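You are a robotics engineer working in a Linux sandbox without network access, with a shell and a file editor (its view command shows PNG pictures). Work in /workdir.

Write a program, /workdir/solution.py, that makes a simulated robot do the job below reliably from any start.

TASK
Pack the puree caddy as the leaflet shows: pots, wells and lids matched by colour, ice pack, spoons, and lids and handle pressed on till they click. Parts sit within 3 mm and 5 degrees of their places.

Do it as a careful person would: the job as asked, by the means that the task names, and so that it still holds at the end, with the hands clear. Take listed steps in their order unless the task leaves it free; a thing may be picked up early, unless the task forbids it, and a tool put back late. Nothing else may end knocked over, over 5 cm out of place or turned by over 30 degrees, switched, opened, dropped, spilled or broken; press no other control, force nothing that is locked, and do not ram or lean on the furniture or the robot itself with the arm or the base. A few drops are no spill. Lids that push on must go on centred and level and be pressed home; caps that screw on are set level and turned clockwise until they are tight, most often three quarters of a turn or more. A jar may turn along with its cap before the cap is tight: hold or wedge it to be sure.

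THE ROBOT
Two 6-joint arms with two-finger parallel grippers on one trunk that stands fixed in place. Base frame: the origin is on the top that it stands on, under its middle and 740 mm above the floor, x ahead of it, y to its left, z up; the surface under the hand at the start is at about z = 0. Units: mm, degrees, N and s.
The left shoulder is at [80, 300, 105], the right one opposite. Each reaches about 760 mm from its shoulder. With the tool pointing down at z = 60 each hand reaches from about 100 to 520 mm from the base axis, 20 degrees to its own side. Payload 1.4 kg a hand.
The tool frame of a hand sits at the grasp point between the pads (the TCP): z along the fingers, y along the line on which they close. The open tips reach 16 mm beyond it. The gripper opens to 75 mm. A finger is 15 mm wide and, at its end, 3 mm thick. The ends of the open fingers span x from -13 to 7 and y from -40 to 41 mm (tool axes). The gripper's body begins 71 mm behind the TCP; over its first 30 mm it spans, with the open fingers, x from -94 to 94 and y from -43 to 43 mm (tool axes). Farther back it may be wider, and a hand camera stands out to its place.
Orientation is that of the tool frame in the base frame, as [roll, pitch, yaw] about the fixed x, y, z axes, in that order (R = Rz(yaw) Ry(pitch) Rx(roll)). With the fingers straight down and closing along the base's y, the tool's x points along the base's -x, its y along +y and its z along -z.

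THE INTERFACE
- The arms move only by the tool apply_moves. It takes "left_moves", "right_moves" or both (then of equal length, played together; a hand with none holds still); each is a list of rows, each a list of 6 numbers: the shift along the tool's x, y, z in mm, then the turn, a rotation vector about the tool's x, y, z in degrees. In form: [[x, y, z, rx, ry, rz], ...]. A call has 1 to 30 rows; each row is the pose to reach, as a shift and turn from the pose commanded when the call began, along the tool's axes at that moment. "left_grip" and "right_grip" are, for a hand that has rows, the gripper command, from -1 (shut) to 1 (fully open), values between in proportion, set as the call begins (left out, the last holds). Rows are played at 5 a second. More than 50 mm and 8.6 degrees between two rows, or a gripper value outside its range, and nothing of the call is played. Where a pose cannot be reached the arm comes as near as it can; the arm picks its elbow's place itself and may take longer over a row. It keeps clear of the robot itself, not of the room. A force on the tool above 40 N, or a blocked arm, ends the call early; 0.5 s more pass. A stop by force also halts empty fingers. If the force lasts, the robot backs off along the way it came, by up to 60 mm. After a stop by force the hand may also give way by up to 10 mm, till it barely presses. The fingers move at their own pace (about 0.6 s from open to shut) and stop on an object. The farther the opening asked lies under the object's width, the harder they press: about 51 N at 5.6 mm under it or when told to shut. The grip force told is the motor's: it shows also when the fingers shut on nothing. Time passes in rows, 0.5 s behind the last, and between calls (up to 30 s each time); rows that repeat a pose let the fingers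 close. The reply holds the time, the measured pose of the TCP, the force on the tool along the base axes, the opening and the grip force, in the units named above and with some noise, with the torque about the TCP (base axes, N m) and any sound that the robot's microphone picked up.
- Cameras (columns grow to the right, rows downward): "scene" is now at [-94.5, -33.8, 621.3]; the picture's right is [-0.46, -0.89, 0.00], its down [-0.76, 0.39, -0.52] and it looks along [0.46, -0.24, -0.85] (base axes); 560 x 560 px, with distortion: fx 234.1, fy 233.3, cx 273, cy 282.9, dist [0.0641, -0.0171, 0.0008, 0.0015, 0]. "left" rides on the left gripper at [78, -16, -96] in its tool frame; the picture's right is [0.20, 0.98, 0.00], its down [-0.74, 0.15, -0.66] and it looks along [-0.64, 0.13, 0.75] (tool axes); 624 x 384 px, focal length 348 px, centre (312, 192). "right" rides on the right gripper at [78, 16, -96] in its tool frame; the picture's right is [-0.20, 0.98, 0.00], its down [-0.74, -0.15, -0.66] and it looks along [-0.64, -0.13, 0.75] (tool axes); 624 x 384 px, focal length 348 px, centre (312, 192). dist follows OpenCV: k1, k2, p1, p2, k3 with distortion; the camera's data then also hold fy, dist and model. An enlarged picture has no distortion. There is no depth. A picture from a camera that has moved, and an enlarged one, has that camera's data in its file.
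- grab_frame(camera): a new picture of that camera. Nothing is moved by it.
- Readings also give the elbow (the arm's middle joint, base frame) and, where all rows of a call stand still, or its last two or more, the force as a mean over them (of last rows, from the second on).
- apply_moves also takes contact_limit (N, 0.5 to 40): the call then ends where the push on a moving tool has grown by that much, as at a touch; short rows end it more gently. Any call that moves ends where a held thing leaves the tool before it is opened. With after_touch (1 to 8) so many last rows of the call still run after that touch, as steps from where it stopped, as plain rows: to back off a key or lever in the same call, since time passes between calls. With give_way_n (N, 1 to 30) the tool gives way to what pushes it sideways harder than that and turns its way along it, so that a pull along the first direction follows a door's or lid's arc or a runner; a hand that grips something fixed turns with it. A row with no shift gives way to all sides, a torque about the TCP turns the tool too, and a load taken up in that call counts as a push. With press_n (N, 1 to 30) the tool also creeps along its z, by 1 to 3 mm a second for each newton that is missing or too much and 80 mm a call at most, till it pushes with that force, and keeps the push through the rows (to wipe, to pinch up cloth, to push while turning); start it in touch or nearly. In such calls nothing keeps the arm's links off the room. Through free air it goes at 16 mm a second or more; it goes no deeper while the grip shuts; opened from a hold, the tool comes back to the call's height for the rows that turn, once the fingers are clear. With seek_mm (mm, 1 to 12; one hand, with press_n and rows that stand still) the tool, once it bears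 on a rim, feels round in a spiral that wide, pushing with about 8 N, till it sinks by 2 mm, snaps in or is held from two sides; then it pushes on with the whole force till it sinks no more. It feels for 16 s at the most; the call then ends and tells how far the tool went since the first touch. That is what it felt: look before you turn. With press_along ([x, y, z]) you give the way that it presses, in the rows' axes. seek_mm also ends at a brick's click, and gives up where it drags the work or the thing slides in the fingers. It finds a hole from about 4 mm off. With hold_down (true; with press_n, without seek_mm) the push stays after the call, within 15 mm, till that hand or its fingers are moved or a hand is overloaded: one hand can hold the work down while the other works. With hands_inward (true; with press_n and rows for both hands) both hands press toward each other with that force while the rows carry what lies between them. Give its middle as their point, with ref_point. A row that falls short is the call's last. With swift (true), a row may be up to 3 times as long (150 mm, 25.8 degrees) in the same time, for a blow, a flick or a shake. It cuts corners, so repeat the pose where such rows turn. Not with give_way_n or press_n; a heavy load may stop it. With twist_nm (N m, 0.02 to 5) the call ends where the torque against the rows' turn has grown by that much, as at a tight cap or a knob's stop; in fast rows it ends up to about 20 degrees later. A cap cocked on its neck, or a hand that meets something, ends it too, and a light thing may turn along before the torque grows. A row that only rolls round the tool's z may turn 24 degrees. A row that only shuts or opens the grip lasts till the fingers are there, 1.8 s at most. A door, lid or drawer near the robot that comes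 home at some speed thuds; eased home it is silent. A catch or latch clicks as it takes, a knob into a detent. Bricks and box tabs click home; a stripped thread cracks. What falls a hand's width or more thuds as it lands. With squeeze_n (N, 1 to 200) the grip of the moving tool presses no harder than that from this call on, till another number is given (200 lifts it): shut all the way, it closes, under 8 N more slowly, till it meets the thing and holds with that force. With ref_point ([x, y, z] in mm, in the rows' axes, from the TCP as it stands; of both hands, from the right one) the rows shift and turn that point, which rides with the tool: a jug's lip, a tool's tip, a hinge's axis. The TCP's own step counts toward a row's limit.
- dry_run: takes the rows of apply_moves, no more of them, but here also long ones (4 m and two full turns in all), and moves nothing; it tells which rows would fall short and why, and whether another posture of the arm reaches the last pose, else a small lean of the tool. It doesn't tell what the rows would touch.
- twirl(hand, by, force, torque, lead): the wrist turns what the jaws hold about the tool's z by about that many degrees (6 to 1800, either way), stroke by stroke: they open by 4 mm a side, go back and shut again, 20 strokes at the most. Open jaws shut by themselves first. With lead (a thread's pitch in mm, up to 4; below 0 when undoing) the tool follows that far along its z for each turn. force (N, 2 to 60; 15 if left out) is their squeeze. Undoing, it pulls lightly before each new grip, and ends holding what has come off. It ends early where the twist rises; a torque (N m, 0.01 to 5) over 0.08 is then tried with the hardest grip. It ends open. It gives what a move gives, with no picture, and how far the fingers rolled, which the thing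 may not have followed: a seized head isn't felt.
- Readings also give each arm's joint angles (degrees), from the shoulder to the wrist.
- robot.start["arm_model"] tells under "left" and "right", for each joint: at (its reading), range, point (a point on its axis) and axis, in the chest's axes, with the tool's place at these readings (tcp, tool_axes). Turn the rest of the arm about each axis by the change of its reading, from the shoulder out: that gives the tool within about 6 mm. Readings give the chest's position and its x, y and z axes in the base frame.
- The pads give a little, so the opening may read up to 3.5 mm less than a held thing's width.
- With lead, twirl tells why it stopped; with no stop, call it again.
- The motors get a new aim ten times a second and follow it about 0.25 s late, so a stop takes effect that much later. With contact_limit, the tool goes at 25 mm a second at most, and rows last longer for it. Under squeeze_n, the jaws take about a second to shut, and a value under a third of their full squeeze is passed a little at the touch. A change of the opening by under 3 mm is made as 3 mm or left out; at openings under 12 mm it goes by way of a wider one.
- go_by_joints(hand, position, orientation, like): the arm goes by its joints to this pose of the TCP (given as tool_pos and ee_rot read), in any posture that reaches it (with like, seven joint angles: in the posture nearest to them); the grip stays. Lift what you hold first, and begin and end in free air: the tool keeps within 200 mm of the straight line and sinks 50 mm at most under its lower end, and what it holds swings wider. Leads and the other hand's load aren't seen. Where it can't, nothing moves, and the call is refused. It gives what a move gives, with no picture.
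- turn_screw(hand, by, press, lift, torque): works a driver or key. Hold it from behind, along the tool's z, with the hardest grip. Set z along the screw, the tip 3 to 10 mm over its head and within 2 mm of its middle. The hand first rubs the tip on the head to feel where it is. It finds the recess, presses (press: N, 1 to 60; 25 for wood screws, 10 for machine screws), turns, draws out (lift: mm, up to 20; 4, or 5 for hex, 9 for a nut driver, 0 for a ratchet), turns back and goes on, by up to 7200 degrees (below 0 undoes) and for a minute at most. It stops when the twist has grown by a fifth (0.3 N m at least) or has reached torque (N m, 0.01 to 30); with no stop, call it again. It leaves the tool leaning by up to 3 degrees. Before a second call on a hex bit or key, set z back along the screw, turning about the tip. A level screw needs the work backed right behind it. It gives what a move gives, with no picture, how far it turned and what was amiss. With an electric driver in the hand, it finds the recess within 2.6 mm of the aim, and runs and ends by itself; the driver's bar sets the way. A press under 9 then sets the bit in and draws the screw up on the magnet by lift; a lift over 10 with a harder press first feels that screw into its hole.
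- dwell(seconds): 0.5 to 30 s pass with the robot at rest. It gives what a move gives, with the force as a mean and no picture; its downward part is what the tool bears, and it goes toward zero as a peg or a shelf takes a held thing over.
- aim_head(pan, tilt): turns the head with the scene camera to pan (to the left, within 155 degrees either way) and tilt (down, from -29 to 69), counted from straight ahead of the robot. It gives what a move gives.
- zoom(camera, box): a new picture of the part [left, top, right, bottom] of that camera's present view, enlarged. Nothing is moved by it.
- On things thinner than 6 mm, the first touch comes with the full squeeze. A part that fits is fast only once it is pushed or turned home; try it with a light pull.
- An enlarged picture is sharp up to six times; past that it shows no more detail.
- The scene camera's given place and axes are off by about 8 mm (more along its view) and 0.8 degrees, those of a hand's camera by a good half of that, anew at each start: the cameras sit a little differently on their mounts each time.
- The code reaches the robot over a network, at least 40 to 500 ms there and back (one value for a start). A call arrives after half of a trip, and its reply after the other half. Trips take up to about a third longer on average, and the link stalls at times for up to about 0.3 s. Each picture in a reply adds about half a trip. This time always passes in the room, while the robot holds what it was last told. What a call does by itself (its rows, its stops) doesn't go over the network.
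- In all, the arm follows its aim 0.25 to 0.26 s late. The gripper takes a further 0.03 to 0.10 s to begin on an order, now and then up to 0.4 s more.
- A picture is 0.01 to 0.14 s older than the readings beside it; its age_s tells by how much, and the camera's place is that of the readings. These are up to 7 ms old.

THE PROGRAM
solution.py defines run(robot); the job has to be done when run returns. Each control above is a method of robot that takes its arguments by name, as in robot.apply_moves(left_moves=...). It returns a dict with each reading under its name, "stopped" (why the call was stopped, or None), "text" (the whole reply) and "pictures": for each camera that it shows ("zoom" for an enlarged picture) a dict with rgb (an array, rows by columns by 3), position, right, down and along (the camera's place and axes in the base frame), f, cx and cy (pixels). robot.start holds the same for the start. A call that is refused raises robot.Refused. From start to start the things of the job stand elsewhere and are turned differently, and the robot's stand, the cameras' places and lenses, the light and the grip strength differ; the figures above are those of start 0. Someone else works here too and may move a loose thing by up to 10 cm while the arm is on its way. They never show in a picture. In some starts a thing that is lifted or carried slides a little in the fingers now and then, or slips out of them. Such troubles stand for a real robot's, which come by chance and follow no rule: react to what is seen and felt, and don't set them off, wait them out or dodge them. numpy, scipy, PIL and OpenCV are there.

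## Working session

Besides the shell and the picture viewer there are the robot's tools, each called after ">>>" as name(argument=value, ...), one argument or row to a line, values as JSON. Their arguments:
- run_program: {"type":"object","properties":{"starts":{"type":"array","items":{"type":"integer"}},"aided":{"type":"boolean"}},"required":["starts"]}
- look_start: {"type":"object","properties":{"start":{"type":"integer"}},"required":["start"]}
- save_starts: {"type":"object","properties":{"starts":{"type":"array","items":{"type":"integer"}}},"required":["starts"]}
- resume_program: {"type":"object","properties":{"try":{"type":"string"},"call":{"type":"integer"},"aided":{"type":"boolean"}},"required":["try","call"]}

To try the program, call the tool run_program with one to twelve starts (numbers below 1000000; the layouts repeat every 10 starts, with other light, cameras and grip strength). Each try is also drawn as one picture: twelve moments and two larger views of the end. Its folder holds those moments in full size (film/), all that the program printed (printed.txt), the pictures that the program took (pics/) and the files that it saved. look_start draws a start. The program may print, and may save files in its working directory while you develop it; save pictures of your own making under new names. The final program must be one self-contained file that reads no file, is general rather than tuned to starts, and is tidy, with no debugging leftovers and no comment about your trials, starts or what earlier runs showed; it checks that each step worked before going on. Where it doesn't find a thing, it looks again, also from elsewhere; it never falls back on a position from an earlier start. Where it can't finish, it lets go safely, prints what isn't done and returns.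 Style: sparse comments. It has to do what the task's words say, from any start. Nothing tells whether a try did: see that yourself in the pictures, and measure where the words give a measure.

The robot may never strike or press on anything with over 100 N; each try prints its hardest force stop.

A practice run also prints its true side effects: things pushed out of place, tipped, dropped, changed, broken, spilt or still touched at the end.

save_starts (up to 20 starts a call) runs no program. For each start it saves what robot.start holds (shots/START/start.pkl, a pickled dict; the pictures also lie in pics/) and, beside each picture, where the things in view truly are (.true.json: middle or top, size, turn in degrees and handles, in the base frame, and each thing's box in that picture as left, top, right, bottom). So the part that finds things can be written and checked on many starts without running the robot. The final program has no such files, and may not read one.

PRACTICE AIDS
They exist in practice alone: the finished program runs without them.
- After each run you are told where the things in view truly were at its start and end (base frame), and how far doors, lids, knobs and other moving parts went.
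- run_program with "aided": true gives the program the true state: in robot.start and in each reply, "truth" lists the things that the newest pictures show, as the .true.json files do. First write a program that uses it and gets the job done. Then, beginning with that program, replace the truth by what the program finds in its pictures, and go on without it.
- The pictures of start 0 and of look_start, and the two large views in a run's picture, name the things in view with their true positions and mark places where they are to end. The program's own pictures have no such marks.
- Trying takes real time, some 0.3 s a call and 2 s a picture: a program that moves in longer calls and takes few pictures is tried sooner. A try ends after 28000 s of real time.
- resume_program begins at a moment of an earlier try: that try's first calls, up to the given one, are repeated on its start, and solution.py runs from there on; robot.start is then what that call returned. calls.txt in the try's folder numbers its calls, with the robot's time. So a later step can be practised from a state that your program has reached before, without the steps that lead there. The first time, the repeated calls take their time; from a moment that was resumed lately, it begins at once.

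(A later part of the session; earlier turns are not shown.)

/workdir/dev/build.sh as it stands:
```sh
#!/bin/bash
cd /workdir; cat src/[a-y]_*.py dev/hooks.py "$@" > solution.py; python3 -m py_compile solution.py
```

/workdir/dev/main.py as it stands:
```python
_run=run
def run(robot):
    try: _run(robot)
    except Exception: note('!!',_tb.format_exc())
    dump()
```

```bash
cd /workdir; cat src/f_sight.py src/g_plan.py src/i_run.py
```

```text
# ---------------------------------------------------------------- what stands where

class Sight:
    """The cameras, and where they have shown the caddy and the parts to be."""

    def __init__(self, robot, arm):
        self.robot, self.arm, self.kin = robot, arm, arm.kin
        self.scene = robot.start["pictures"]["scene"]
        self.lens = View(robot.start["pictures"]["right"], inv(arm.read))
        self.scene_fix = self.drift = np.eye(4)
        self.scene_white = self.hand_white = np.ones(3)
        self.caddy = self.look = self.carried = self.held = None
        self.parts, self.rack = [], Rack()

    def hand_view(self, part=None):
        """The hand camera's picture, enlarged round a part if one is given."""
        if part is None:
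            picture = self.robot.grab_frame(camera="right")["pictures"]["right"]
        else:
            points = apply(part.pose, np.vstack([body.vertices for body in part.bodies]))
            uv, size = self.lens.project(points, self.arm.pose @ self.lens.T @ self.kin.mount()), self.lens.size
            low, high = np.clip([uv.min(0) - 30, uv.max(0) + 30], 0, size)
            half = size / 2 * np.clip(((high - low) / size).max(), 0.35, 1)
            middle = np.clip((low + high) / 2, half, size - half)
            box = [int(v) for v in np.r_[middle - half, middle + half]]
            picture = self.robot.zoom(camera="right", box=box)["pictures"]["zoom"]
        view = View(picture, self.kin.error(self.arm.q), self.kin.mount())
        view.white, view.screens = self.hand_white, hand_solids(self.arm.pose, self.arm.width)[:5]
        return view

    def scene_view(self, centre, radius):
        """An enlarged picture of what lies within radius of a point."""
        wide = View(self.scene, self.scene_fix)
        half = np.clip(wide.f * radius / norm(centre - wide.T[:3, 3]), 47, 270)
        middle = np.clip(wide.project(centre), half, wide.size - half)
        box = [int(v) for v in np.r_[middle - half, middle + half]]
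        view = View(self.robot.zoom(camera="scene", box=box)["pictures"]["zoom"], self.scene_fix)
        view.white, view.screens, view.trust = self.scene_white, self.arm.solids(), 0.3
        return view

    def solids(self, *apart):
        """The caddy, the rack and the parts whose places are known, but for these."""
        solids = [(CADDY, self.caddy)]
        for thing in self.parts + [self.rack]:
            if thing.pose is not None and thing not in apart:
                solids += thing.solids()
        return solids

    def screens(self, part, T):
        """What may hide a part that stands at T."""
        return self.solids(part) + level(T[2, 3] + part.sunk - 2.5)

    def find_caddy(self):
        """Finds the caddy with the head camera, and lists the parts for the colours of its wells."""
        ahead = upright([290, -240, DECK], -90)
        caddy = match_caddy(self.scene_view(ahead[:3, 3], 400), ahead, 220, 40)
        scene = self.scene_view(caddy[:3, 3], 170)
        caddy = match_caddy(scene, caddy, 16, 4)
        scene.white = self.scene_white = deck_colour(scene, caddy)
        colours = ring_colours(scene, caddy)
        self.look = caddy_look(colours)
        in_scene, share, _ = fit_outline([scene], self.look, caddy, [10, 10, 15, 2, 2, 3])
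        if share > 0.6:
            self.caddy, self.scene_fix, self.parts = caddy, caddy @ inv(in_scene), list_parts(colours)
        return share > 0.6

    def sighting(self):
        """The joints, the hand camera's given pose, the caddy's pose as it sees it and its white; or None."""
        view = self.hand_view()
        seen = match_caddy(view, self.caddy, 30, 6)
        view.white = deck_colour(view, seen)
        for reach in (6, 3):
            seen, share, length = fit_outline([view], self.look, seen, [10, 10, 10, 4, 4, 4], reach=reach)
        return (self.arm.q, view.given, inv(view.T) @ seen, view.white) if share > 0.6 and length > 300 else None

    def calibrate(self, sightings):
        """Fits the errors of the arm and of both cameras to sightings of the caddy."""
        caddy = self.kin.fit([sighting[:3] for sighting in sightings], inv(self.drift) @ self.caddy)
        shift = caddy @ inv(self.caddy)
        self.caddy, self.scene_fix, self.drift = caddy, shift @ self.scene_fix, shift @ self.drift
        self.hand_white = np.median([sighting[3] for sighting in sightings], axis=0)
        for thing in self.parts + [self.rack]:
            if thing.pose is not None:
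                thing.pose = shift @ thing.pose

    def track_caddy(self):
        """Measures the caddy anew with the head camera, and returns the view. What is packed goes with it."""
        scene = self.scene_view(apply(self.caddy, UP * 20), 170)
        screens = self.solids()[1:]
        T, share, length = fit_outline([scene], self.look, self.caddy, [2, 2, 0, 0, 0, 1], screens=screens)
        if share < 0.7:
            wide = self.scene_view(self.caddy[:3, 3], 280)
            guess = match_caddy(wide, self.caddy, 130, 40)
            moved = fit_outline([wide], self.look, guess, [6, 6, 0, 0, 0, 3], screens=screens)
            if moved[1] > share:
                scene, (T, share, length) = wide, moved
        if share < 0.45:
            raise Trouble("the caddy was not found")
        for part in self.parts:
            if part.packed:
                part.pose = T @ inv(self.caddy) @ part.pose
        self.caddy = T
        return scene

    def caddy_views(self):
        """Both cameras' views of the caddy, made to agree on where it is."""
        hand, scene = self.hand_view(), self.track_caddy()
        seen, share, _ = fit_outline([hand], self.look, self.caddy, [0.7] * 3 + [0.35] * 3, hand.T, 4, self.solids()[1:])
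        if share > 0.6:
            hand.T = self.caddy @ inv(seen) @ hand.T
        return [hand, scene]

    def may_stand(self, T):
        """Whether a pose is beside the caddy, on it, or in one of its seats."""
        p = apply(inv(self.caddy), T[:3, 3])
        return abs(p[0]) > 118 or abs(p[1]) > 85 or p[2] > -6 or any(norm(p - other.seat[:3, 3]) < 10 for other in self.parts)

    def candidates(self, part, views, near, reach, least=0.68):
        """Poses within reach of a guess at which a standing part shows, each with how well it does."""
        guesses = [near]
        if reach:
            turns = [nudge(near, np.r_[0, 0, 0, 0, 0, turn]) for turn in part.turns]
            screens = self.screens(part, near)
            guesses = [view.slid(T, part.look.middle, z) for view in views
                       for T in match_outline(view, part.look, turns, reach, screens, 4) for z in part.floors]
        others = [other.pose[:3, 3] for other in self.parts if other is not part and other.pose is not None]
        found = []
        for guess in guesses:
            screens = self.screens(part, guess)
            if reach and filled(views, part.look, guess, screens) < 0.25:
                continue
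            T, share, length = fit_outline(views, part.look, guess, [6, 6, 0.7, 0, 0, 4 * (len(part.turns) > 1)], screens=screens)
            if share > least and length > 50 and all(norm(T[:3, 3] - p) > 40 for p in others) and self.may_stand(T):
                found.append((share ** 2 * np.sqrt(length) * (1.15 if abs(T[2, 3] - part.foot) < 2.5 else 1), T))
        return found

    def find(self, part, views, near, reach=0, least=0.68):
        """Looks for a standing part within reach of a guess, and keeps its pose if it is there."""
        found = self.candidates(part, views, near, reach, least)
        if found:
            before, part.pose = part.pose, max(found, key=lambda item: item[0])[1]
            if isinstance(part, Pot):
                part.votes *= before is not None and norm(gap(before, part.pose)) < 7
                part.read_label(views, self.solids(part))
            if isinstance(part, Handle) and (self.rack.pose is None or norm(gap(self.rack.pose, part.pose)) < 10):
                self.rack.pose = part.pose
            if isinstance(part, Spoon) and self.rack.pose is not None:
                part.pose = upright(part.pose[:3, 3], yaw_of(self.rack.pose))
        return bool(found)

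    def survey(self, by_hand=True):
        """Looks all over the table for the parts whose places are not known."""
        places = np.array([[320, y, 30] for y in (20, -240, -490)])
        views = [(self.scene_view(place, 220), place) for place in places]
        if by_hand:
            hand = self.hand_view()
            views.append((hand, hand.on_plane(hand.size * [0.5, 0.3], 30)))
        found = []
        for part, (view, place) in itertools.product(self.parts, views):
            if part.pose is None:
                near = upright([place[0], place[1], part.foot], yaw_of(self.caddy))
                found += [(score, part, view, T) for score, T in self.candidates(part, [view], near, 170)]
        for _, part, view, T in sorted(found, key=lambda item: -item[0]):
            if part.pose is None:
                self.find(part, [view], T, least=0.6)

    def fit_fallen(self, pot, views, guesses, rise):
        """Poses of a pot that may lie anyhow, fitted from guesses whose height is good to rise; each with a score."""
        screens = self.solids(pot)
        others = [other.pose[:2, 3] for other in self.parts if other is not pot and other.pose is not None]
        for guess in guesses:
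            pivot = pose(apply(guess, pot.flank.middle))
            T, share, length = fit_outline(views, pot.flank, guess, [8, 8, rise, 15, 15, 15], pivot, screens=screens)
            if share > 0.35 and all(norm(apply(T, pot.flank.middle)[:2] - p) > 40 for p in others):
                yield share * length * filled(views, pot.flank, T, screens), T

    def spot_fallen(self, pot):
        """The head camera's three best guesses at where a fallen pot lies, each with its view."""
        found = []
        for place in itertools.product((170, 370), (50, -150, -350), [35]):
            view = self.scene_view(np.array(place), 190)
            guesses = match_outline(view, pot.flank, pot.lying(place), 125, self.solids(pot), 4)
            found += [(score, view, T) for score, T in self.fit_fallen(pot, [view], guesses, 4)]
        best = []
        for _, view, T in sorted(found, key=lambda item: -item[0]):
            if all(norm(apply(T, pot.flank.middle) - apply(other, pot.flank.middle)) > 30 for _, other in best):
                best.append((view, T))
        return best[:3]

    def measure_fallen(self, pot, views):
        """The pose of a fallen pot that the first view has shown; None if the others do not bear it out."""
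        middle = pose(apply(pot.pose, pot.flank.middle))
        guesses = [T for z in (28, 42, 56) for T in pot.lying(views[0].slid(middle, [0, 0, 0], z)[:3, 3])]
        score, T = max(self.fit_fallen(pot, views, guesses, 8), key=lambda item: item[0], default=(0, None))
        if score < 30:
            return None
        ends = [T, T @ pose(2 * pot.flank.middle, rot([180, 0, 0]))]
        mouths = [sum(pot.mouth(view, end, self.solids(pot)) for view in views) for end in ends]
        T = ends[np.argmax(mouths)]
        return tipped(T[:3, 3], tilt_of(T), bearing(T[:, 2])) if max(mouths) > 0.25 else None

    def find_again(self, part, views):
        """Looks for a standing part where it was, then nearby."""
        return (self.find(part, views, part.pose, least=0.6) or any(self.find(part, [view], part.pose) for view in views)
                or self.find(part, views, part.pose, 120))

    def check_neighbours(self, part, views):
        """Looks again at the loose parts round a part; tells whether they stand as they did."""
        same = True
        for other in self.parts:
            before = other.pose
            if other is part or other.packed or before is None or norm(before[:3, 3] - part.pose[:3, 3]) > 250:
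                continue
            if sum(len(edge_points(view, other.look, before, 1, self.screens(other, before))[0]) for view in views) > 45:
                self.find_again(other, views)
                same &= norm(gap(before, other.pose)) < 6
        return same

    def check_round(self, part):
        """Looks again at a part and its neighbours; tells whether all stand as they did."""
        before, views = part.pose, [self.hand_view(), self.scene_view(part.pose[:3, 3], 200)]
        if not self.find_again(part, views):
            part.pose = None
            return False
        return self.check_neighbours(part, views) and norm(gap(before, part.pose)) < 6

    def measure_held(self, views):
        """Measures how the carried part sits in the fingers."""
        part, hand = self.carried, self.arm.pose
        spread = [3, 1.2, 3, 1, 4, 0 if part.round else 1]
        screens = self.solids(part)

        def fit(x, z, pitch, reach=4):
            return fit_outline(views, part.look, hand @ pose([x, 0, z], rot([0, pitch, 0])) @ self.held, spread, hand, reach, screens)

        T, share, length = max(fit(0, 0, 0, 2), fit(0, 0, 0), key=lambda fit: fit[1])
        if share < 0.8 or norm(gap(T, hand @ self.held)) > 2.5:
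            fits = [fit(*guess) for guess in itertools.product((0, -6, 6), (0, 6, 12, -6), (0, -7, 7, -14, 14, -22, 22))]
            T, share, length = max(fits + [(T, share, length)], key=lambda fit: fit[1] * fit[2])
        if share < 0.55 or length < 50:
            raise Trouble(f"the {part.name} does not show in the fingers")
        part.pose = T
        if isinstance(part, Pot):
            part.read_label(views, screens)
        self.held = inv(hand) @ part.pose

# ---------------------------------------------------------------- grasps and routes

class Planner:
    def __init__(self, arm, sight):
        self.arm, self.kin, self.sight = arm, arm.kin, sight

    def moving(self, T, width):
        solids = hand_solids(T, width)
        return solids if self.sight.carried is None else solids + self.sight.carried.solids(T @ self.sight.held)

    def strain(self, T, width, around, slack=0):
        """How awkward a hand pose is: near other things, or near a joint's limit that it may pass by slack."""
        room = clearance(hand_solids(T, width), around, 12)
        margin = self.kin.margin(T) if room > 2.5 and abs(hand_angles(T)[5]) < 170 else -90
        return np.inf if margin < 1 - slack else ((12 - room) / 3) ** 2 + (max(0, 9 - margin) / 3) ** 2

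    def choose_grasp(self, part):
        """The easiest hold (yaw and lean) that serves both where the part stands and in its seat, and its twist there."""
        around = self.sight.solids(part) + FURNITURE
        places = [(part.pose, part.sunk + 20), (self.sight.caddy @ part.seat, part.depth + 12)]
        costs = {}

        def hand(place, turn, lean):
            return part.grasp(places[place][0], yaw_of(places[place][0]) + turn, lean)

        def cost(*hold):
            if hold not in costs:
                T = hand(*hold)
                costs[hold] = self.strain(T, part.width + 14, around)
                costs[hold] += (wrap(hand_angles(T)[5] - bearing(T[:3, 3] - self.kin.base)) / 70) ** 2
                if costs[hold] < np.inf:
                    costs[hold] += self.strain(raised(T, places[hold[0]][1]), part.width, around, min(part.may_tip, 8))
            return costs[hold]

        while True:
            least, best = np.inf, None
            for lean, turn, (twist, extra) in itertools.product(part.leans, range(0, 360, 10 if part.round else 180), part.twists):
                holds, total = [(0, turn, lean), (1, (turn + twist) % 360, lean)], (lean / 16) ** 2 + extra
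                for hold in holds:
                    total += cost(*hold) if total < least else 0
                if total < least:
                    least, best = total, (holds, (yaw_of(part.pose) + turn, lean), twist)
            if best is None:
                return None, None
            barred = {hold: np.inf for hold in best[0] if self.arm.meets_body(hand(*hold))}
            if not barred:
                return best[1:]
            costs.update(barred)

    def choose_righting(self, pot, spots):
        """A hand pose that holds a fallen pot by its flanks, and a pose on one of the spots from which it settles upright.

        Failing that, it is laid down in the open with its mouth toward the arm, held by its ends if need be.
        """
        around = self.sight.solids(pot) + FURNITURE

        def cost(T, floor):
            if T[2, 2] > -0.4 or clearance(hand_solids(T, 0)[4:], level(BOARDS)) < 4:
                return np.inf
            strain = self.strain(T, pot.width + 14, around + level(floor))
            return strain if strain == np.inf else strain + self.strain(raised(T, 30), pot.width, around, 6)

        def rests(tilts):
            for tilt, spot, toward in itertools.product(tilts, spots, range(0, 360, 20)):
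                T = tipped(spot, tilt, toward) @ pose(-pot.flank.middle)
                T = raised(T, spot[2] - pot.floor(T))
                if clearance(pot.solids(raised(T, 10)), around) > 8 and (tilt < 90 or spot[2] < DECK - 5):
                    yield (tilt / 7 if tilt < 90 else wrap(toward - bearing(self.kin.base - spot)) / 30) ** 2, T

        flanks = [(down / 10, pot.grasp(pot.pose @ pose(-UP * down), yaw_of(pot.pose) + turn, lean))
                  for down, turn, lean in itertools.product((0, 9, 18, 27), (0, 180), range(-55, 56, 5))]
        ends = [(abs(lean) / 10, pot.pose @ pose(UP * pot.height / 2, rot([0, -90, 0])) @ hand_pose(UP * 20, turn, lean))
                for turn, lean in itertools.product((90, -90), range(-30, 31, 10))]
        floor = min(BOARDS, apply(pot.pose, UP * pot.grip)[2] - 21)
        for hands, tilts in ((flanks, (0, 8, 16, 24)), (flanks + ends, (90,))):
            least, best, places = np.inf, None, list(rests(tilts))
            for first, hand in sorted(((extra + cost(hand, floor), hand) for extra, hand in hands), key=lambda item: item[0]):
                if first + 4 >= least or self.arm.meets_body(hand):
                    continue
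                for extra, T in places:
                    there = T @ inv(pot.pose) @ hand
                    total = first + extra + ((hand_angles(there) - hand_angles(hand))[5] / 90) ** 2
                    total += cost(there, pot.floor(T)) if total + 4 < least else np.inf
                    if total < least and not self.arm.meets_body(there):
                        least, best = total, (hand, T)
            if best is not None:
                return best
        raise Trouble(f"there is no room to stand the {pot.name} up")

    def eased(self, T, point=(0, 0, 0)):
        """T with the fingers tipped outward, about a point of the hand, just enough to be within reach."""
        axis = np.cross(T[:3, 3] - self.kin.base, UP)
        limit = 40 if self.sight.carried is None else self.sight.carried.may_tip
        eased, angle, margin = T, 0, self.kin.margin(T, 4)
        while angle < limit and margin < 2.5:
            angle = min(angle + min(3 - margin, 8), limit)
            further = nudge(T @ pose(point), np.r_[0, 0, 0, angle * axis / norm(axis)]) @ inv(pose(point))
            before, margin = margin, self.kin.margin(further, 4)
            if margin < before:
                break
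            eased = further
        return eased

    def travel(self, target):
        """Goes to a hand pose by the shortest of some routes that keeps clear of everything; returns what stopped it."""
        arm = self.arm
        arm.reset_command()
        around = self.sight.solids(self.sight.carried) + FURNITURE + level(BOARDS if self.sight.carried else 0)
        start = arm.pose

        def room(T):
            return clearance(self.moving(T, arm.width), around, 18)

        def via(T, height, radius):
            out = (T[:3, 3] - self.kin.base) * [1, 1, 0]
            return pose(UP * max(0, height - T[2, 3]) - out * max(0, 1 - radius / norm(out))) @ T

        def shortfall(T):
            free, (begin, end) = room(T), (norm(T[:3, 3] - E[:3, 3]) for E in (start, target))
            if free < 0.5 and (rooms[0] > 0.5 or begin > 40) or (margin := self.kin.margin(T)) < -5:
                return np.inf
            return min(18, rooms[0] - 1 + 0.3 * begin, rooms[1] - 1 + 0.3 * end) - free - 3 * min(0, margin + 1)

        routes = [[start, via(start, height, radius), via(target, height, radius), target]
                  for height in (0, 90, 110, 130, 150, 170, 190, 215, 240) for radius in (600, 400, 360, 320, 270)]
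        routes = {round(sum(norm(gap(a, b)[:3]) for a, b in zip(r, r[1:])), 3): r for r in routes}
        rooms, least, best = (room(start), room(target)), np.inf, None
        for _, route in sorted(routes.items()):
            knots, short, way = [hand_angles(T) for T in route], 0, []
            for x in np.vstack([np.linspace(a, b, 2 + int(norm(b - a) / 15))[1:] for a, b in zip(knots, knots[1:])]):
                way.append(self.eased(from_hand_angles(x)))
                short = max(short, shortfall(way[-1]))
                if short >= least:
                    break
            else:
                least, best = short - 1, way
                if short < 1:
                    break
        if best is None:
            raise Trouble("there is no free way for the hand")
        return arm.move(*best) or (norm(gap(arm.pose, best[-1])) > 18 and "the hand fell short of its goal")



def run(robot):
    job = Job(robot)
    for stage in (job.work, job.stand_clear):
        try:
            stage()
        except Exception as trouble:  # whatever went wrong, the hand is still to be emptied
            print(f"Stopped: {trouble}.")
    left = [part.name for part in job.sight.parts if not part.packed] if job.sight.parts else ["everything"]
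    print(f"Not packed: {', '.join(left)}." if left else "The caddy is packed.")
```

```bash
cd /workdir; ls runs | tr '\n' ' '; echo; grep -l "slipped out" runs/*/printed.txt | while read f; do echo "$f: $(grep -c 'slipped out' $f) $(grep 'slipped out' $f | head -3 | tr '\n' ' ')"; done | cut -c1-220; cat dev/hooks.py; cat dev/sum.py; cat dev/drop2.py
```

```text
002_start1 003_start0 004_start0 005_start0 005_start1 005_start2 005_start3 006_start2 007_start1 007_start9 008_start1 009_start0 009_start4 010_start0 011_start0 012_start0 012_start1 013_start1 013_start2 013_start3 013_start5 014_start2 014_start21 014_start24 014_start6 014_start7 014_start8 015_start6 016_start6 019_start6 020_start6 021_start6 022_start6 023_start21 023_start30 023_start33 023_start34 023_start38 023_start7 024_start100 024_start101 024_start102 024_start104 024_start105 024_start106 024_start108 024_start112 024_start117 025_start200 025_start201 025_start202 025_start203 025_start204 025_start205 025_start206 025_start208 025_start209 026_start200 027_start200 028_start200 029_start200 030_start200 030_start214 031_start1 031_start4 031_start5 031_start6 032_start1 032_start4 032_start5 032_start6 033_start1 033_start4 033_start5 033_start6 034_start0 034_start2 034_start5 034_start6 034_start8 035_start0 035_start2 035_start5 035_start6 035_start8 036_start2 036_start3 036_start7 036_start9 037_start300 037_start301 037_start302 037_start304 037_start305 037_start306 037_start308 037_start309 
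runs/012_start0/printed.txt: 1 the plum pot slipped out of the fingers 
runs/013_start1/printed.txt: 1 the banana pot slipped out of the fingers 
runs/014_start7/printed.txt: 1 the banana pot slipped out of the fingers 
runs/024_start117/printed.txt: 1 Trying again: the banana pot slipped out of the fingers. 
runs/030_start200/printed.txt: 1 Trying again: the plum pot slipped out of the fingers. 
runs/036_start7/printed.txt: 1 Trying again: the carrot pot slipped out of the fingers. 
runs/037_start301/printed.txt: 1 Trying again: the banana pot slipped out of the fingers. 
runs/037_start304/printed.txt: 2 Trying again: the yellow lid slipped out of the fingers. Trying again: the ice pack slipped out of the fingers. 
runs/037_start305/printed.txt: 1 Trying again: the banana pot slipped out of the fingers. 

import pickle as _pk, traceback as _tb, sys as _sys, builtins as _bi
_OUT=[]; _VIEWS=[]; _J=[None]
def _f(x): return np.array2string(x,precision=1,suppress_small=True,max_line_width=200,separator=',').replace(' ','') if isinstance(x,np.ndarray) else ('%.2f'%x if isinstance(x,float) else str(x))
def note(*a): _OUT.append(('%4d '%_J[0].arm.reply['time_s'] if _J[0] else '')+' '.join(map(_f,a)))
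def print(*a): note('!!' if 'is packed' not in str(a) else 'DONE',*a); _bi.print(*a)
def dump():
    open('notes.txt','w').write('\n'.join(_OUT)+'\n'); _pk.dump(_VIEWS,open('views.pkl','wb')); _pk.dump(_GAPS,open('gaps.pkl','wb'))
def _wrap(cls,name,after):
    f=getattr(cls,name)
    def g(self,*a,**k):
        r=f(self,*a,**k); after(self,r,*a,**k); return r
    setattr(cls,name,g)
def _keep(s,v,*a,**k):
    j=_J[0]; fr=_sys._getframe(2); tag=fr.f_code.co_name
    _VIEWS.append(dict(png=cv2.imencode('.jpg',v.rgb.astype(np.uint8),[1,97,7,0x111111])[1],T=v.T,given=v.given,f=v.f,centre=v.centre,tag=tag,white=v.white,hand=s.arm.pose,width=s.arm.width,q=s.arm.q,
        caddy=s.caddy,rack=s.rack.pose,kin=s.kin.values,poses={p.name:p.pose for p in s.parts},carried=s.carried and s.carried.name,held=s.held,t=s.arm.reply['time_s'],part=getattr(j,'_part','')))
_wrap(Sight,'hand_view',_keep); _wrap(Sight,'scene_view',_keep)
_GAPS=[]
def _played(s,r,*a,**k):
    _GAPS.append((s.reply['time_s'],_sys._getframe(2).f_code.co_name,gap(s.read,s.command),s.force,s.width))
    if r: note('!! STOP',r[:110],s.pose[:3,3],s.force,s.width)
    if s.short: note('!! SHORT',_sys._getframe(2).f_code.co_name,[l[58:] for l in s.reply['text'].split('\n') if 'out of reach' in l],hand_angles(s.pose))
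    h=[l for l in s.reply['text'].split('\n') if l.startswith('heard')]
    if h: note('  ',h[0],'F',s.force)
_wrap(Arm,'play',_played)
_wrap(Job,'tour',lambda j,r:note('cal' if r else '!! cal',j.sight.caddy[:3,3],yaw_of(j.sight.caddy),r,j.sight.drift[:2,3]))
_wrap(Job,'visit',lambda j,r,T:r or note('!! no visit',hand_angles(T)))
_wrap(Sight,'survey',lambda s,r,**k:note('survey',*[p.name[:3]+p.name[-1]+_f(None if p.pose is None else np.r_[p.pose[:3,3],yaw_of(p.pose)].round().astype(int)) for p in s.parts]))
_wrap(Planner,'choose_grasp',lambda s,r,p:r[0] and note('== %s'%p.name,p.pose[:3,3],yaw_of(p.pose),'yaw %d lean %d twist %d'%(wrap(r[0][0]),r[0][1],r[1])))
def _delta(name,get,label):
    f=getattr(Sight,name)
    def g(s,*a,**k):
        b=get(s); r=f(s,*a,**k); d=label(b,get(s))
        if name=='caddy_views': d=np.r_[d,gap(s.kin.error(s.arm.q)@r[0].given@s.kin.mount(),r[0].T)]
        note(('!!' if norm(d)>3 else '  ')+name,d); return r
    setattr(Sight,name,g)
_delta('measure_held',lambda s:s.held,lambda a,b:gap(np.eye(4),b@inv(a))); _delta('caddy_views',lambda s:s.caddy,lambda a,b:gap(a,b)[[0,1,5]])
_cr=Sight.check_round
def _check_round(s,part):
    b={p:p.pose for p in s.parts}; r=_cr(s,part)
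    for p in s.parts:
        if b[p] is not None and (p.pose is None or norm(gap(b[p],p.pose))>5): note('!! moved',p.name,None if p.pose is None else gap(b[p],p.pose)[[0,1,2,5]])
    return r
Sight.check_round=_check_round
_wrap(Job,'lower',lambda s,r,seated,h:note('  lower' if r else '!! lower',r,gap(seated@s.sight.held,s.arm.pose@s.sight.held),s.arm.force))
_wrap(Job,'press',lambda s,r,*a: r or note('!! press failed',s.arm.force))
_fo=fit_outline; _LAST=[None]
def fit_outline(*a,**k): _LAST[0]=_fo(*a,**k); return _LAST[0]
_wrap(Job,'measure_seated',lambda j,m,p,tw:note('!! inspect None',_LAST[0][1]) if m is None else note('  inspect',m,*_LAST[0][1:]))
_wrap(Job,'slide_caddy',lambda j,r,by:note('!! slid',by,j.sight.caddy[:3,3],yaw_of(j.sight.caddy)))
_wrap(Arm,'meets_body',lambda a,r,T:r and note('!! body',hand_angles(T)))
_pack=Job.pack
def _pk2(s,p): s._part=p.name; return _pack(s,p)
Job.pack=_pk2
_init=Job.__init__
def _init2(s,r): _init(s,r); _J[0]=s
Job.__init__=_init2
import sys,glob,re
for d in sorted(glob.glob(f'/workdir/runs/{sys.argv[1]}*')):
    try: L=open(d+'/notes.txt').read().split('\n')
    except Exception: print(d,'no notes'); continue
    print('#',d.split('/')[-1],[l[5:90] for l in L if l[5:8]=='cal' or 'DONE' in l]); part=''; ins=[]
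    for k,l in enumerate(L):
        if ' == ' in l: part=l.split(' == ')[1].split(' [')[0]
        if '!!' in l and 'Traceback' not in l:
            if 'moved' in l and not 'None' in l:
                v=[float(x) for x in re.findall(r'\[(.*?)\]',l)[0].split(',')]
                if max(map(abs,v))<8: continue
            print(l[:5]+part[:8]+l[7:].replace('stopped in row','row').replace('; the commanded pose is now the measured one','').replace(' (right hand)','')[:170])
        if 'Traceback' in l: print('TRACE',L[-2][:150],[x.strip()[19:] for x in L[k:] if 'File' in x][-2:])
        if 'inspect' in l and '[' in l:
            v=[float(x) for x in re.findall(r'\[(.*?)\]',l)[0].split(',')]; r=l.split('] ')[1].split()
            if max(map(abs,v))>1.8 or float(r[0])<.7: print(l[:5]+part[:8],l[5:])
import random
_wrap(Sight,'spot_fallen',lambda s,r,p:note('!! spot',*[np.r_[apply(T,p.flank.middle),tilt_of(T)].round() for v,T in r]))
_wrap(Sight,'measure_fallen',lambda s,r,p,v:note('!! fallen',len(v),None if r is None else np.r_[apply(r,p.flank.middle),tilt_of(r),bearing(r[:,2])]))
_wrap(Planner,'choose_righting',lambda s,r,p,v:note('!! righting',hand_angles(r[0]),r[1][:3,3],tilt_of(r[1]),hand_angles(r[1]@inv(p.pose)@r[0])))
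_put=Job.put; _dropped=set()
def put(job,part,twist):
    S,arm=job.sight,job.arm
    if isinstance(part,Pot) and part not in _dropped:
        _dropped.add(part)
        st=job.robot.start
        rng=random.Random(int(abs(st['right_tool_pos'][0])*1000+st['pictures']['scene']['f']*100)+len(_dropped))
        a,b=job.origin[:3,3],job.seat(part,twist)[:3,3]
        for k in range(30):
            p=a+(b-a)*rng.uniform(0.15,1.0)
            yaw=bearing(p-arm.kin.base)+rng.uniform(-100,100); l=rng.choice((50,-50,40,-40,25,-25,0))
            T=hand_pose((p[0],p[1],110),yaw,l)
            try:
                if S.carried and arm.kin.margin(T)>2 and clearance(job.plan.moving(T,50),S.solids(part)+FURNITURE)>5 and not job.plan.travel(T): break
            except Trouble: pass
        job.check(); note('!! DROP',hand_angles(arm.pose))
        arm.grip(75,squeeze_n=200); S.carried=part.pose=None
        raise Trouble('dropped for the test')
    return _put(job,part,twist)
Job.put=put
def run(robot):
    job=Job(robot)
    try:
        job.prepare()
        for part in job.sight.parts[:4]:
            try: job.pack(part)
            except Trouble as e: note('!! FAILED',e); break
        note('DONE')
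    except Exception: note('!!',_tb.format_exc())
    dump()
```

```bash
cd /workdir; for r in 012_start0 013_start1 014_start7 024_start117 030_start200 036_start7 037_start301 037_start304 037_start305; do echo "# $r"; grep -n -B2 -A4 "slipped out" runs/$r/notes.txt | grep -v survey | cut -c1-230 | head -14; done; ls runs/037_start305 runs/037_start305/film
```

```text
# 012_start0
21- 235   measure_held [0.4,-1.,0.5,-0.1,0.1,0.]
22- 239 !! STOP stopped in row 6 (right hand): the held thing left the tool; the commanded pose is now the measured one [252.7,-139.5,110.6] [0.5,-0.2,-0.1] 0.00
23: 241 !! the plum pot slipped out of the fingers
25- 250 == plum pot [293.1,-61.6,12.4] -70.51 yaw 49 lean 0 twist 0
26- 275   measure_held [-0.3,-0.5,-0.1,-0.2,-0.3,-0.]
27- 281   caddy_views [0.,0.,-0.,-0.1,0.5,0.1,-0.1,0.,0.1]
# 013_start1
26- 206   measure_held [0.,-1.8,-0.5,0.1,-0.1,0.]
27- 209 !! STOP stopped in row 5 (right hand): the held thing left the tool; the commanded pose is now the measured one [216.6,-29.5,128.6] [0.3,0.5,0.] 23.50
28: 210 !! the banana pot slipped out of the fingers
30- 218 == banana pot [248.3,39.4,13.9] -52.15 yaw 57 lean 0 twist 0
31- 232   measure_held [-0.8,-0.7,0.2,-0.1,-0.2,-0.]
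32- 236   caddy_views [-0.,0.,0.,-0.5,0.3,0.5,-0.1,0.2,0.1]
# 014_start7
28- 279 !!measure_held [-1.8,-0.2,-2.6,-0.4,-0.3,0.]
29- 284 !! STOP stopped in row 5 (right hand): the held thing left the tool; the commanded pose is now the measured one [217.9,-17.9,125.4] [0.6,2.9,0.4] 24.40
30: 286 !! the banana pot slipped out of the fingers
32- 293 == banana pot [252.7,43.4,14.1] -53.32 yaw 46 lean 0 twist 0
33- 315   measure_held [0.4,-0.4,0.1,-0.2,-0.2,0.]
34- 321   caddy_views [-0.,0.,0.,-0.3,0.3,0.3,-0.,0.1,0.]
# 024_start117
27- 217 !!measure_held [1.7,0.6,-2.3,-0.4,1.2,-0.]
28- 223 !! STOP stopped in row 8 (right hand): the held thing left the tool; the commanded pose is now the measured one [222.3,-101.9,128.5] [0.6,-1.4,1.] 20.90
29: 225 !! Trying again: the banana pot slipped out of the fingers.
31- 231 == banana pot [216.9,-33.2,13.9] -47.28 yaw 62 lean 0 twist 0
32- 247   measure_held [-1.4,-0.1,1.6,-0.1,-1.6,0.]
33- 253   caddy_views [-0.1,0.,0.,-0.2,0.3,-0.,-0.,0.,0.1]
# 030_start200
20- 176   measure_held [-0.2,0.4,0.4,-0.3,-0.5,-0.]
21- 179 !! STOP stopped in row 8 (right hand): the held thing left the tool; the commanded pose is now the measured one [321.9,-189.9,104.5] [2.6,1.1,1.5] 20.40
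22: 181 !! Trying again: the plum pot slipped out of the fingers.
# 036_start7
17- 172 !! righting [382.9,-109.3,51.6,-0.,-45.,90.9] [345.7,63.1,13.3] 0.00 [341.8,63.1,58.7,0.,-11.2,0.]
18- 195 !! STOP stopped in row 2 (right hand): the held thing left the tool; the commanded pose is now the measured one [384.7,-109.4,84.2] [-0.3,-0.4,-0.5] 24.70
19: 197 !! Trying again: the carrot pot slipped out of the fingers.
20- 209 !! spot [396.,-104.,35.,46.] [352.,-189.,35.,42.]
21- 227 !! fallen 4 [381.8,-97.2,41.9,32.,-74.1]
22- 227 !! righting [384.5,-106.7,63.,0.,35.,-74.1] [310.7,-139.2,30.] 0.00 [307.9,-139.2,76.2,0.,3.,0.]
23- 278 !! lower False [-3.8,-2.8,5.3,-0.5,0.7,0.1] [3.6,1.8,21.1]
# 037_start301
47- 392 !!measure_held [-1.5,0.1,6.7,0.1,-2.,-0.]
48- 399 !! STOP stopped in row 7 (right hand): the held thing left the tool; the commanded pose is now the measured one [216.1,-105.,129.4] [-2.5,-3.5,-1.9] 24.90
49: 401 !! Trying again: the banana pot slipped out of the fingers.
51- 429 !! body [229.1,-277.5,52.,0.,0.,15.1]
52- 429 == banana pot [216.6,-24.6,13.9] -54.93 yaw 45 lean 0 twist 0
53- 457   measure_held [-0.1,0.1,-0.3,-0.1,-0.2,1.]
# 037_start304
60- 389 !! STOP stopped in row 8 (right hand): the held thing left the tool; the commanded pose is now the measured one [235.4,-404.5,148.7] [0.9,0.5,0.] 0.00
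61- 389    heard: thud F [0.9,0.5,0.]
62: 391 !! Trying again: the yellow lid slipped out of the fingers.
64- 396 == yellow lid [269.5,-473.1,8.9] -89.58 yaw -29 lean 0 twist 20
65- 412   measure_held [0.6,-0.2,-0.2,0.2,0.2,-0.]
66- 417   caddy_views [-0.,0.,-0.,-0.4,-0.3,0.5,-0.1,0.1,-0.1]
--
73- 456 !!measure_held [0.5,-0.9,-0.1,2.,3.4,2.4]
74- 466 !! STOP stopped in row 8 (right hand): the held thing left the tool; the commanded pose is now the measured one [314.6,-101.5,149.4] [-0.1,-0.2,1.1] 0.00
75: 467 !! Trying again: the ice pack slipped out of the fingers.
77- 473 == ice pack [346.2,-29.5,4.] -89.31 yaw 90 lean 25 twist 0
78- 488 !!measure_held [-4.8,-0.4,-9.2,0.9,0.5,-0.4]
79- 499   caddy_views [0.,-0.,-0.,0.1,0.2,-0.,0.,-0.,0.1]
# 037_start305
30- 210   measure_held [-0.5,-0.5,0.1,-0.2,-0.2,-1.]
31- 214 !! STOP stopped in row 7 (right hand): the held thing left the tool; the commanded pose is now the measured one [203.7,-87.7,129.9] [1.4,1.4,1.9] 20.30
32: 215 !! Trying again: the banana pot slipped out of the fingers.
33- 217    heard: thud F [-0.3,-0.3,-0.4]
runs/037_start305:
calls.txt
film
film.png
gaps.pkl
notes.txt
pics
printed.txt
solution.py
views.pkl

runs/037_start305/film:
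00_0s.png
01_42s.png
02_64s.png
03_104s.png
04_132s.png
05_184s.png
06_232s.png
07_327s.png
08_407s.png
09_567s.png
10_665s.png
11_760s.png
```

```bash
cd /workdir; dev/build.sh dev/main.py; wc -l solution.py
```

```text
1657 solution.py
```

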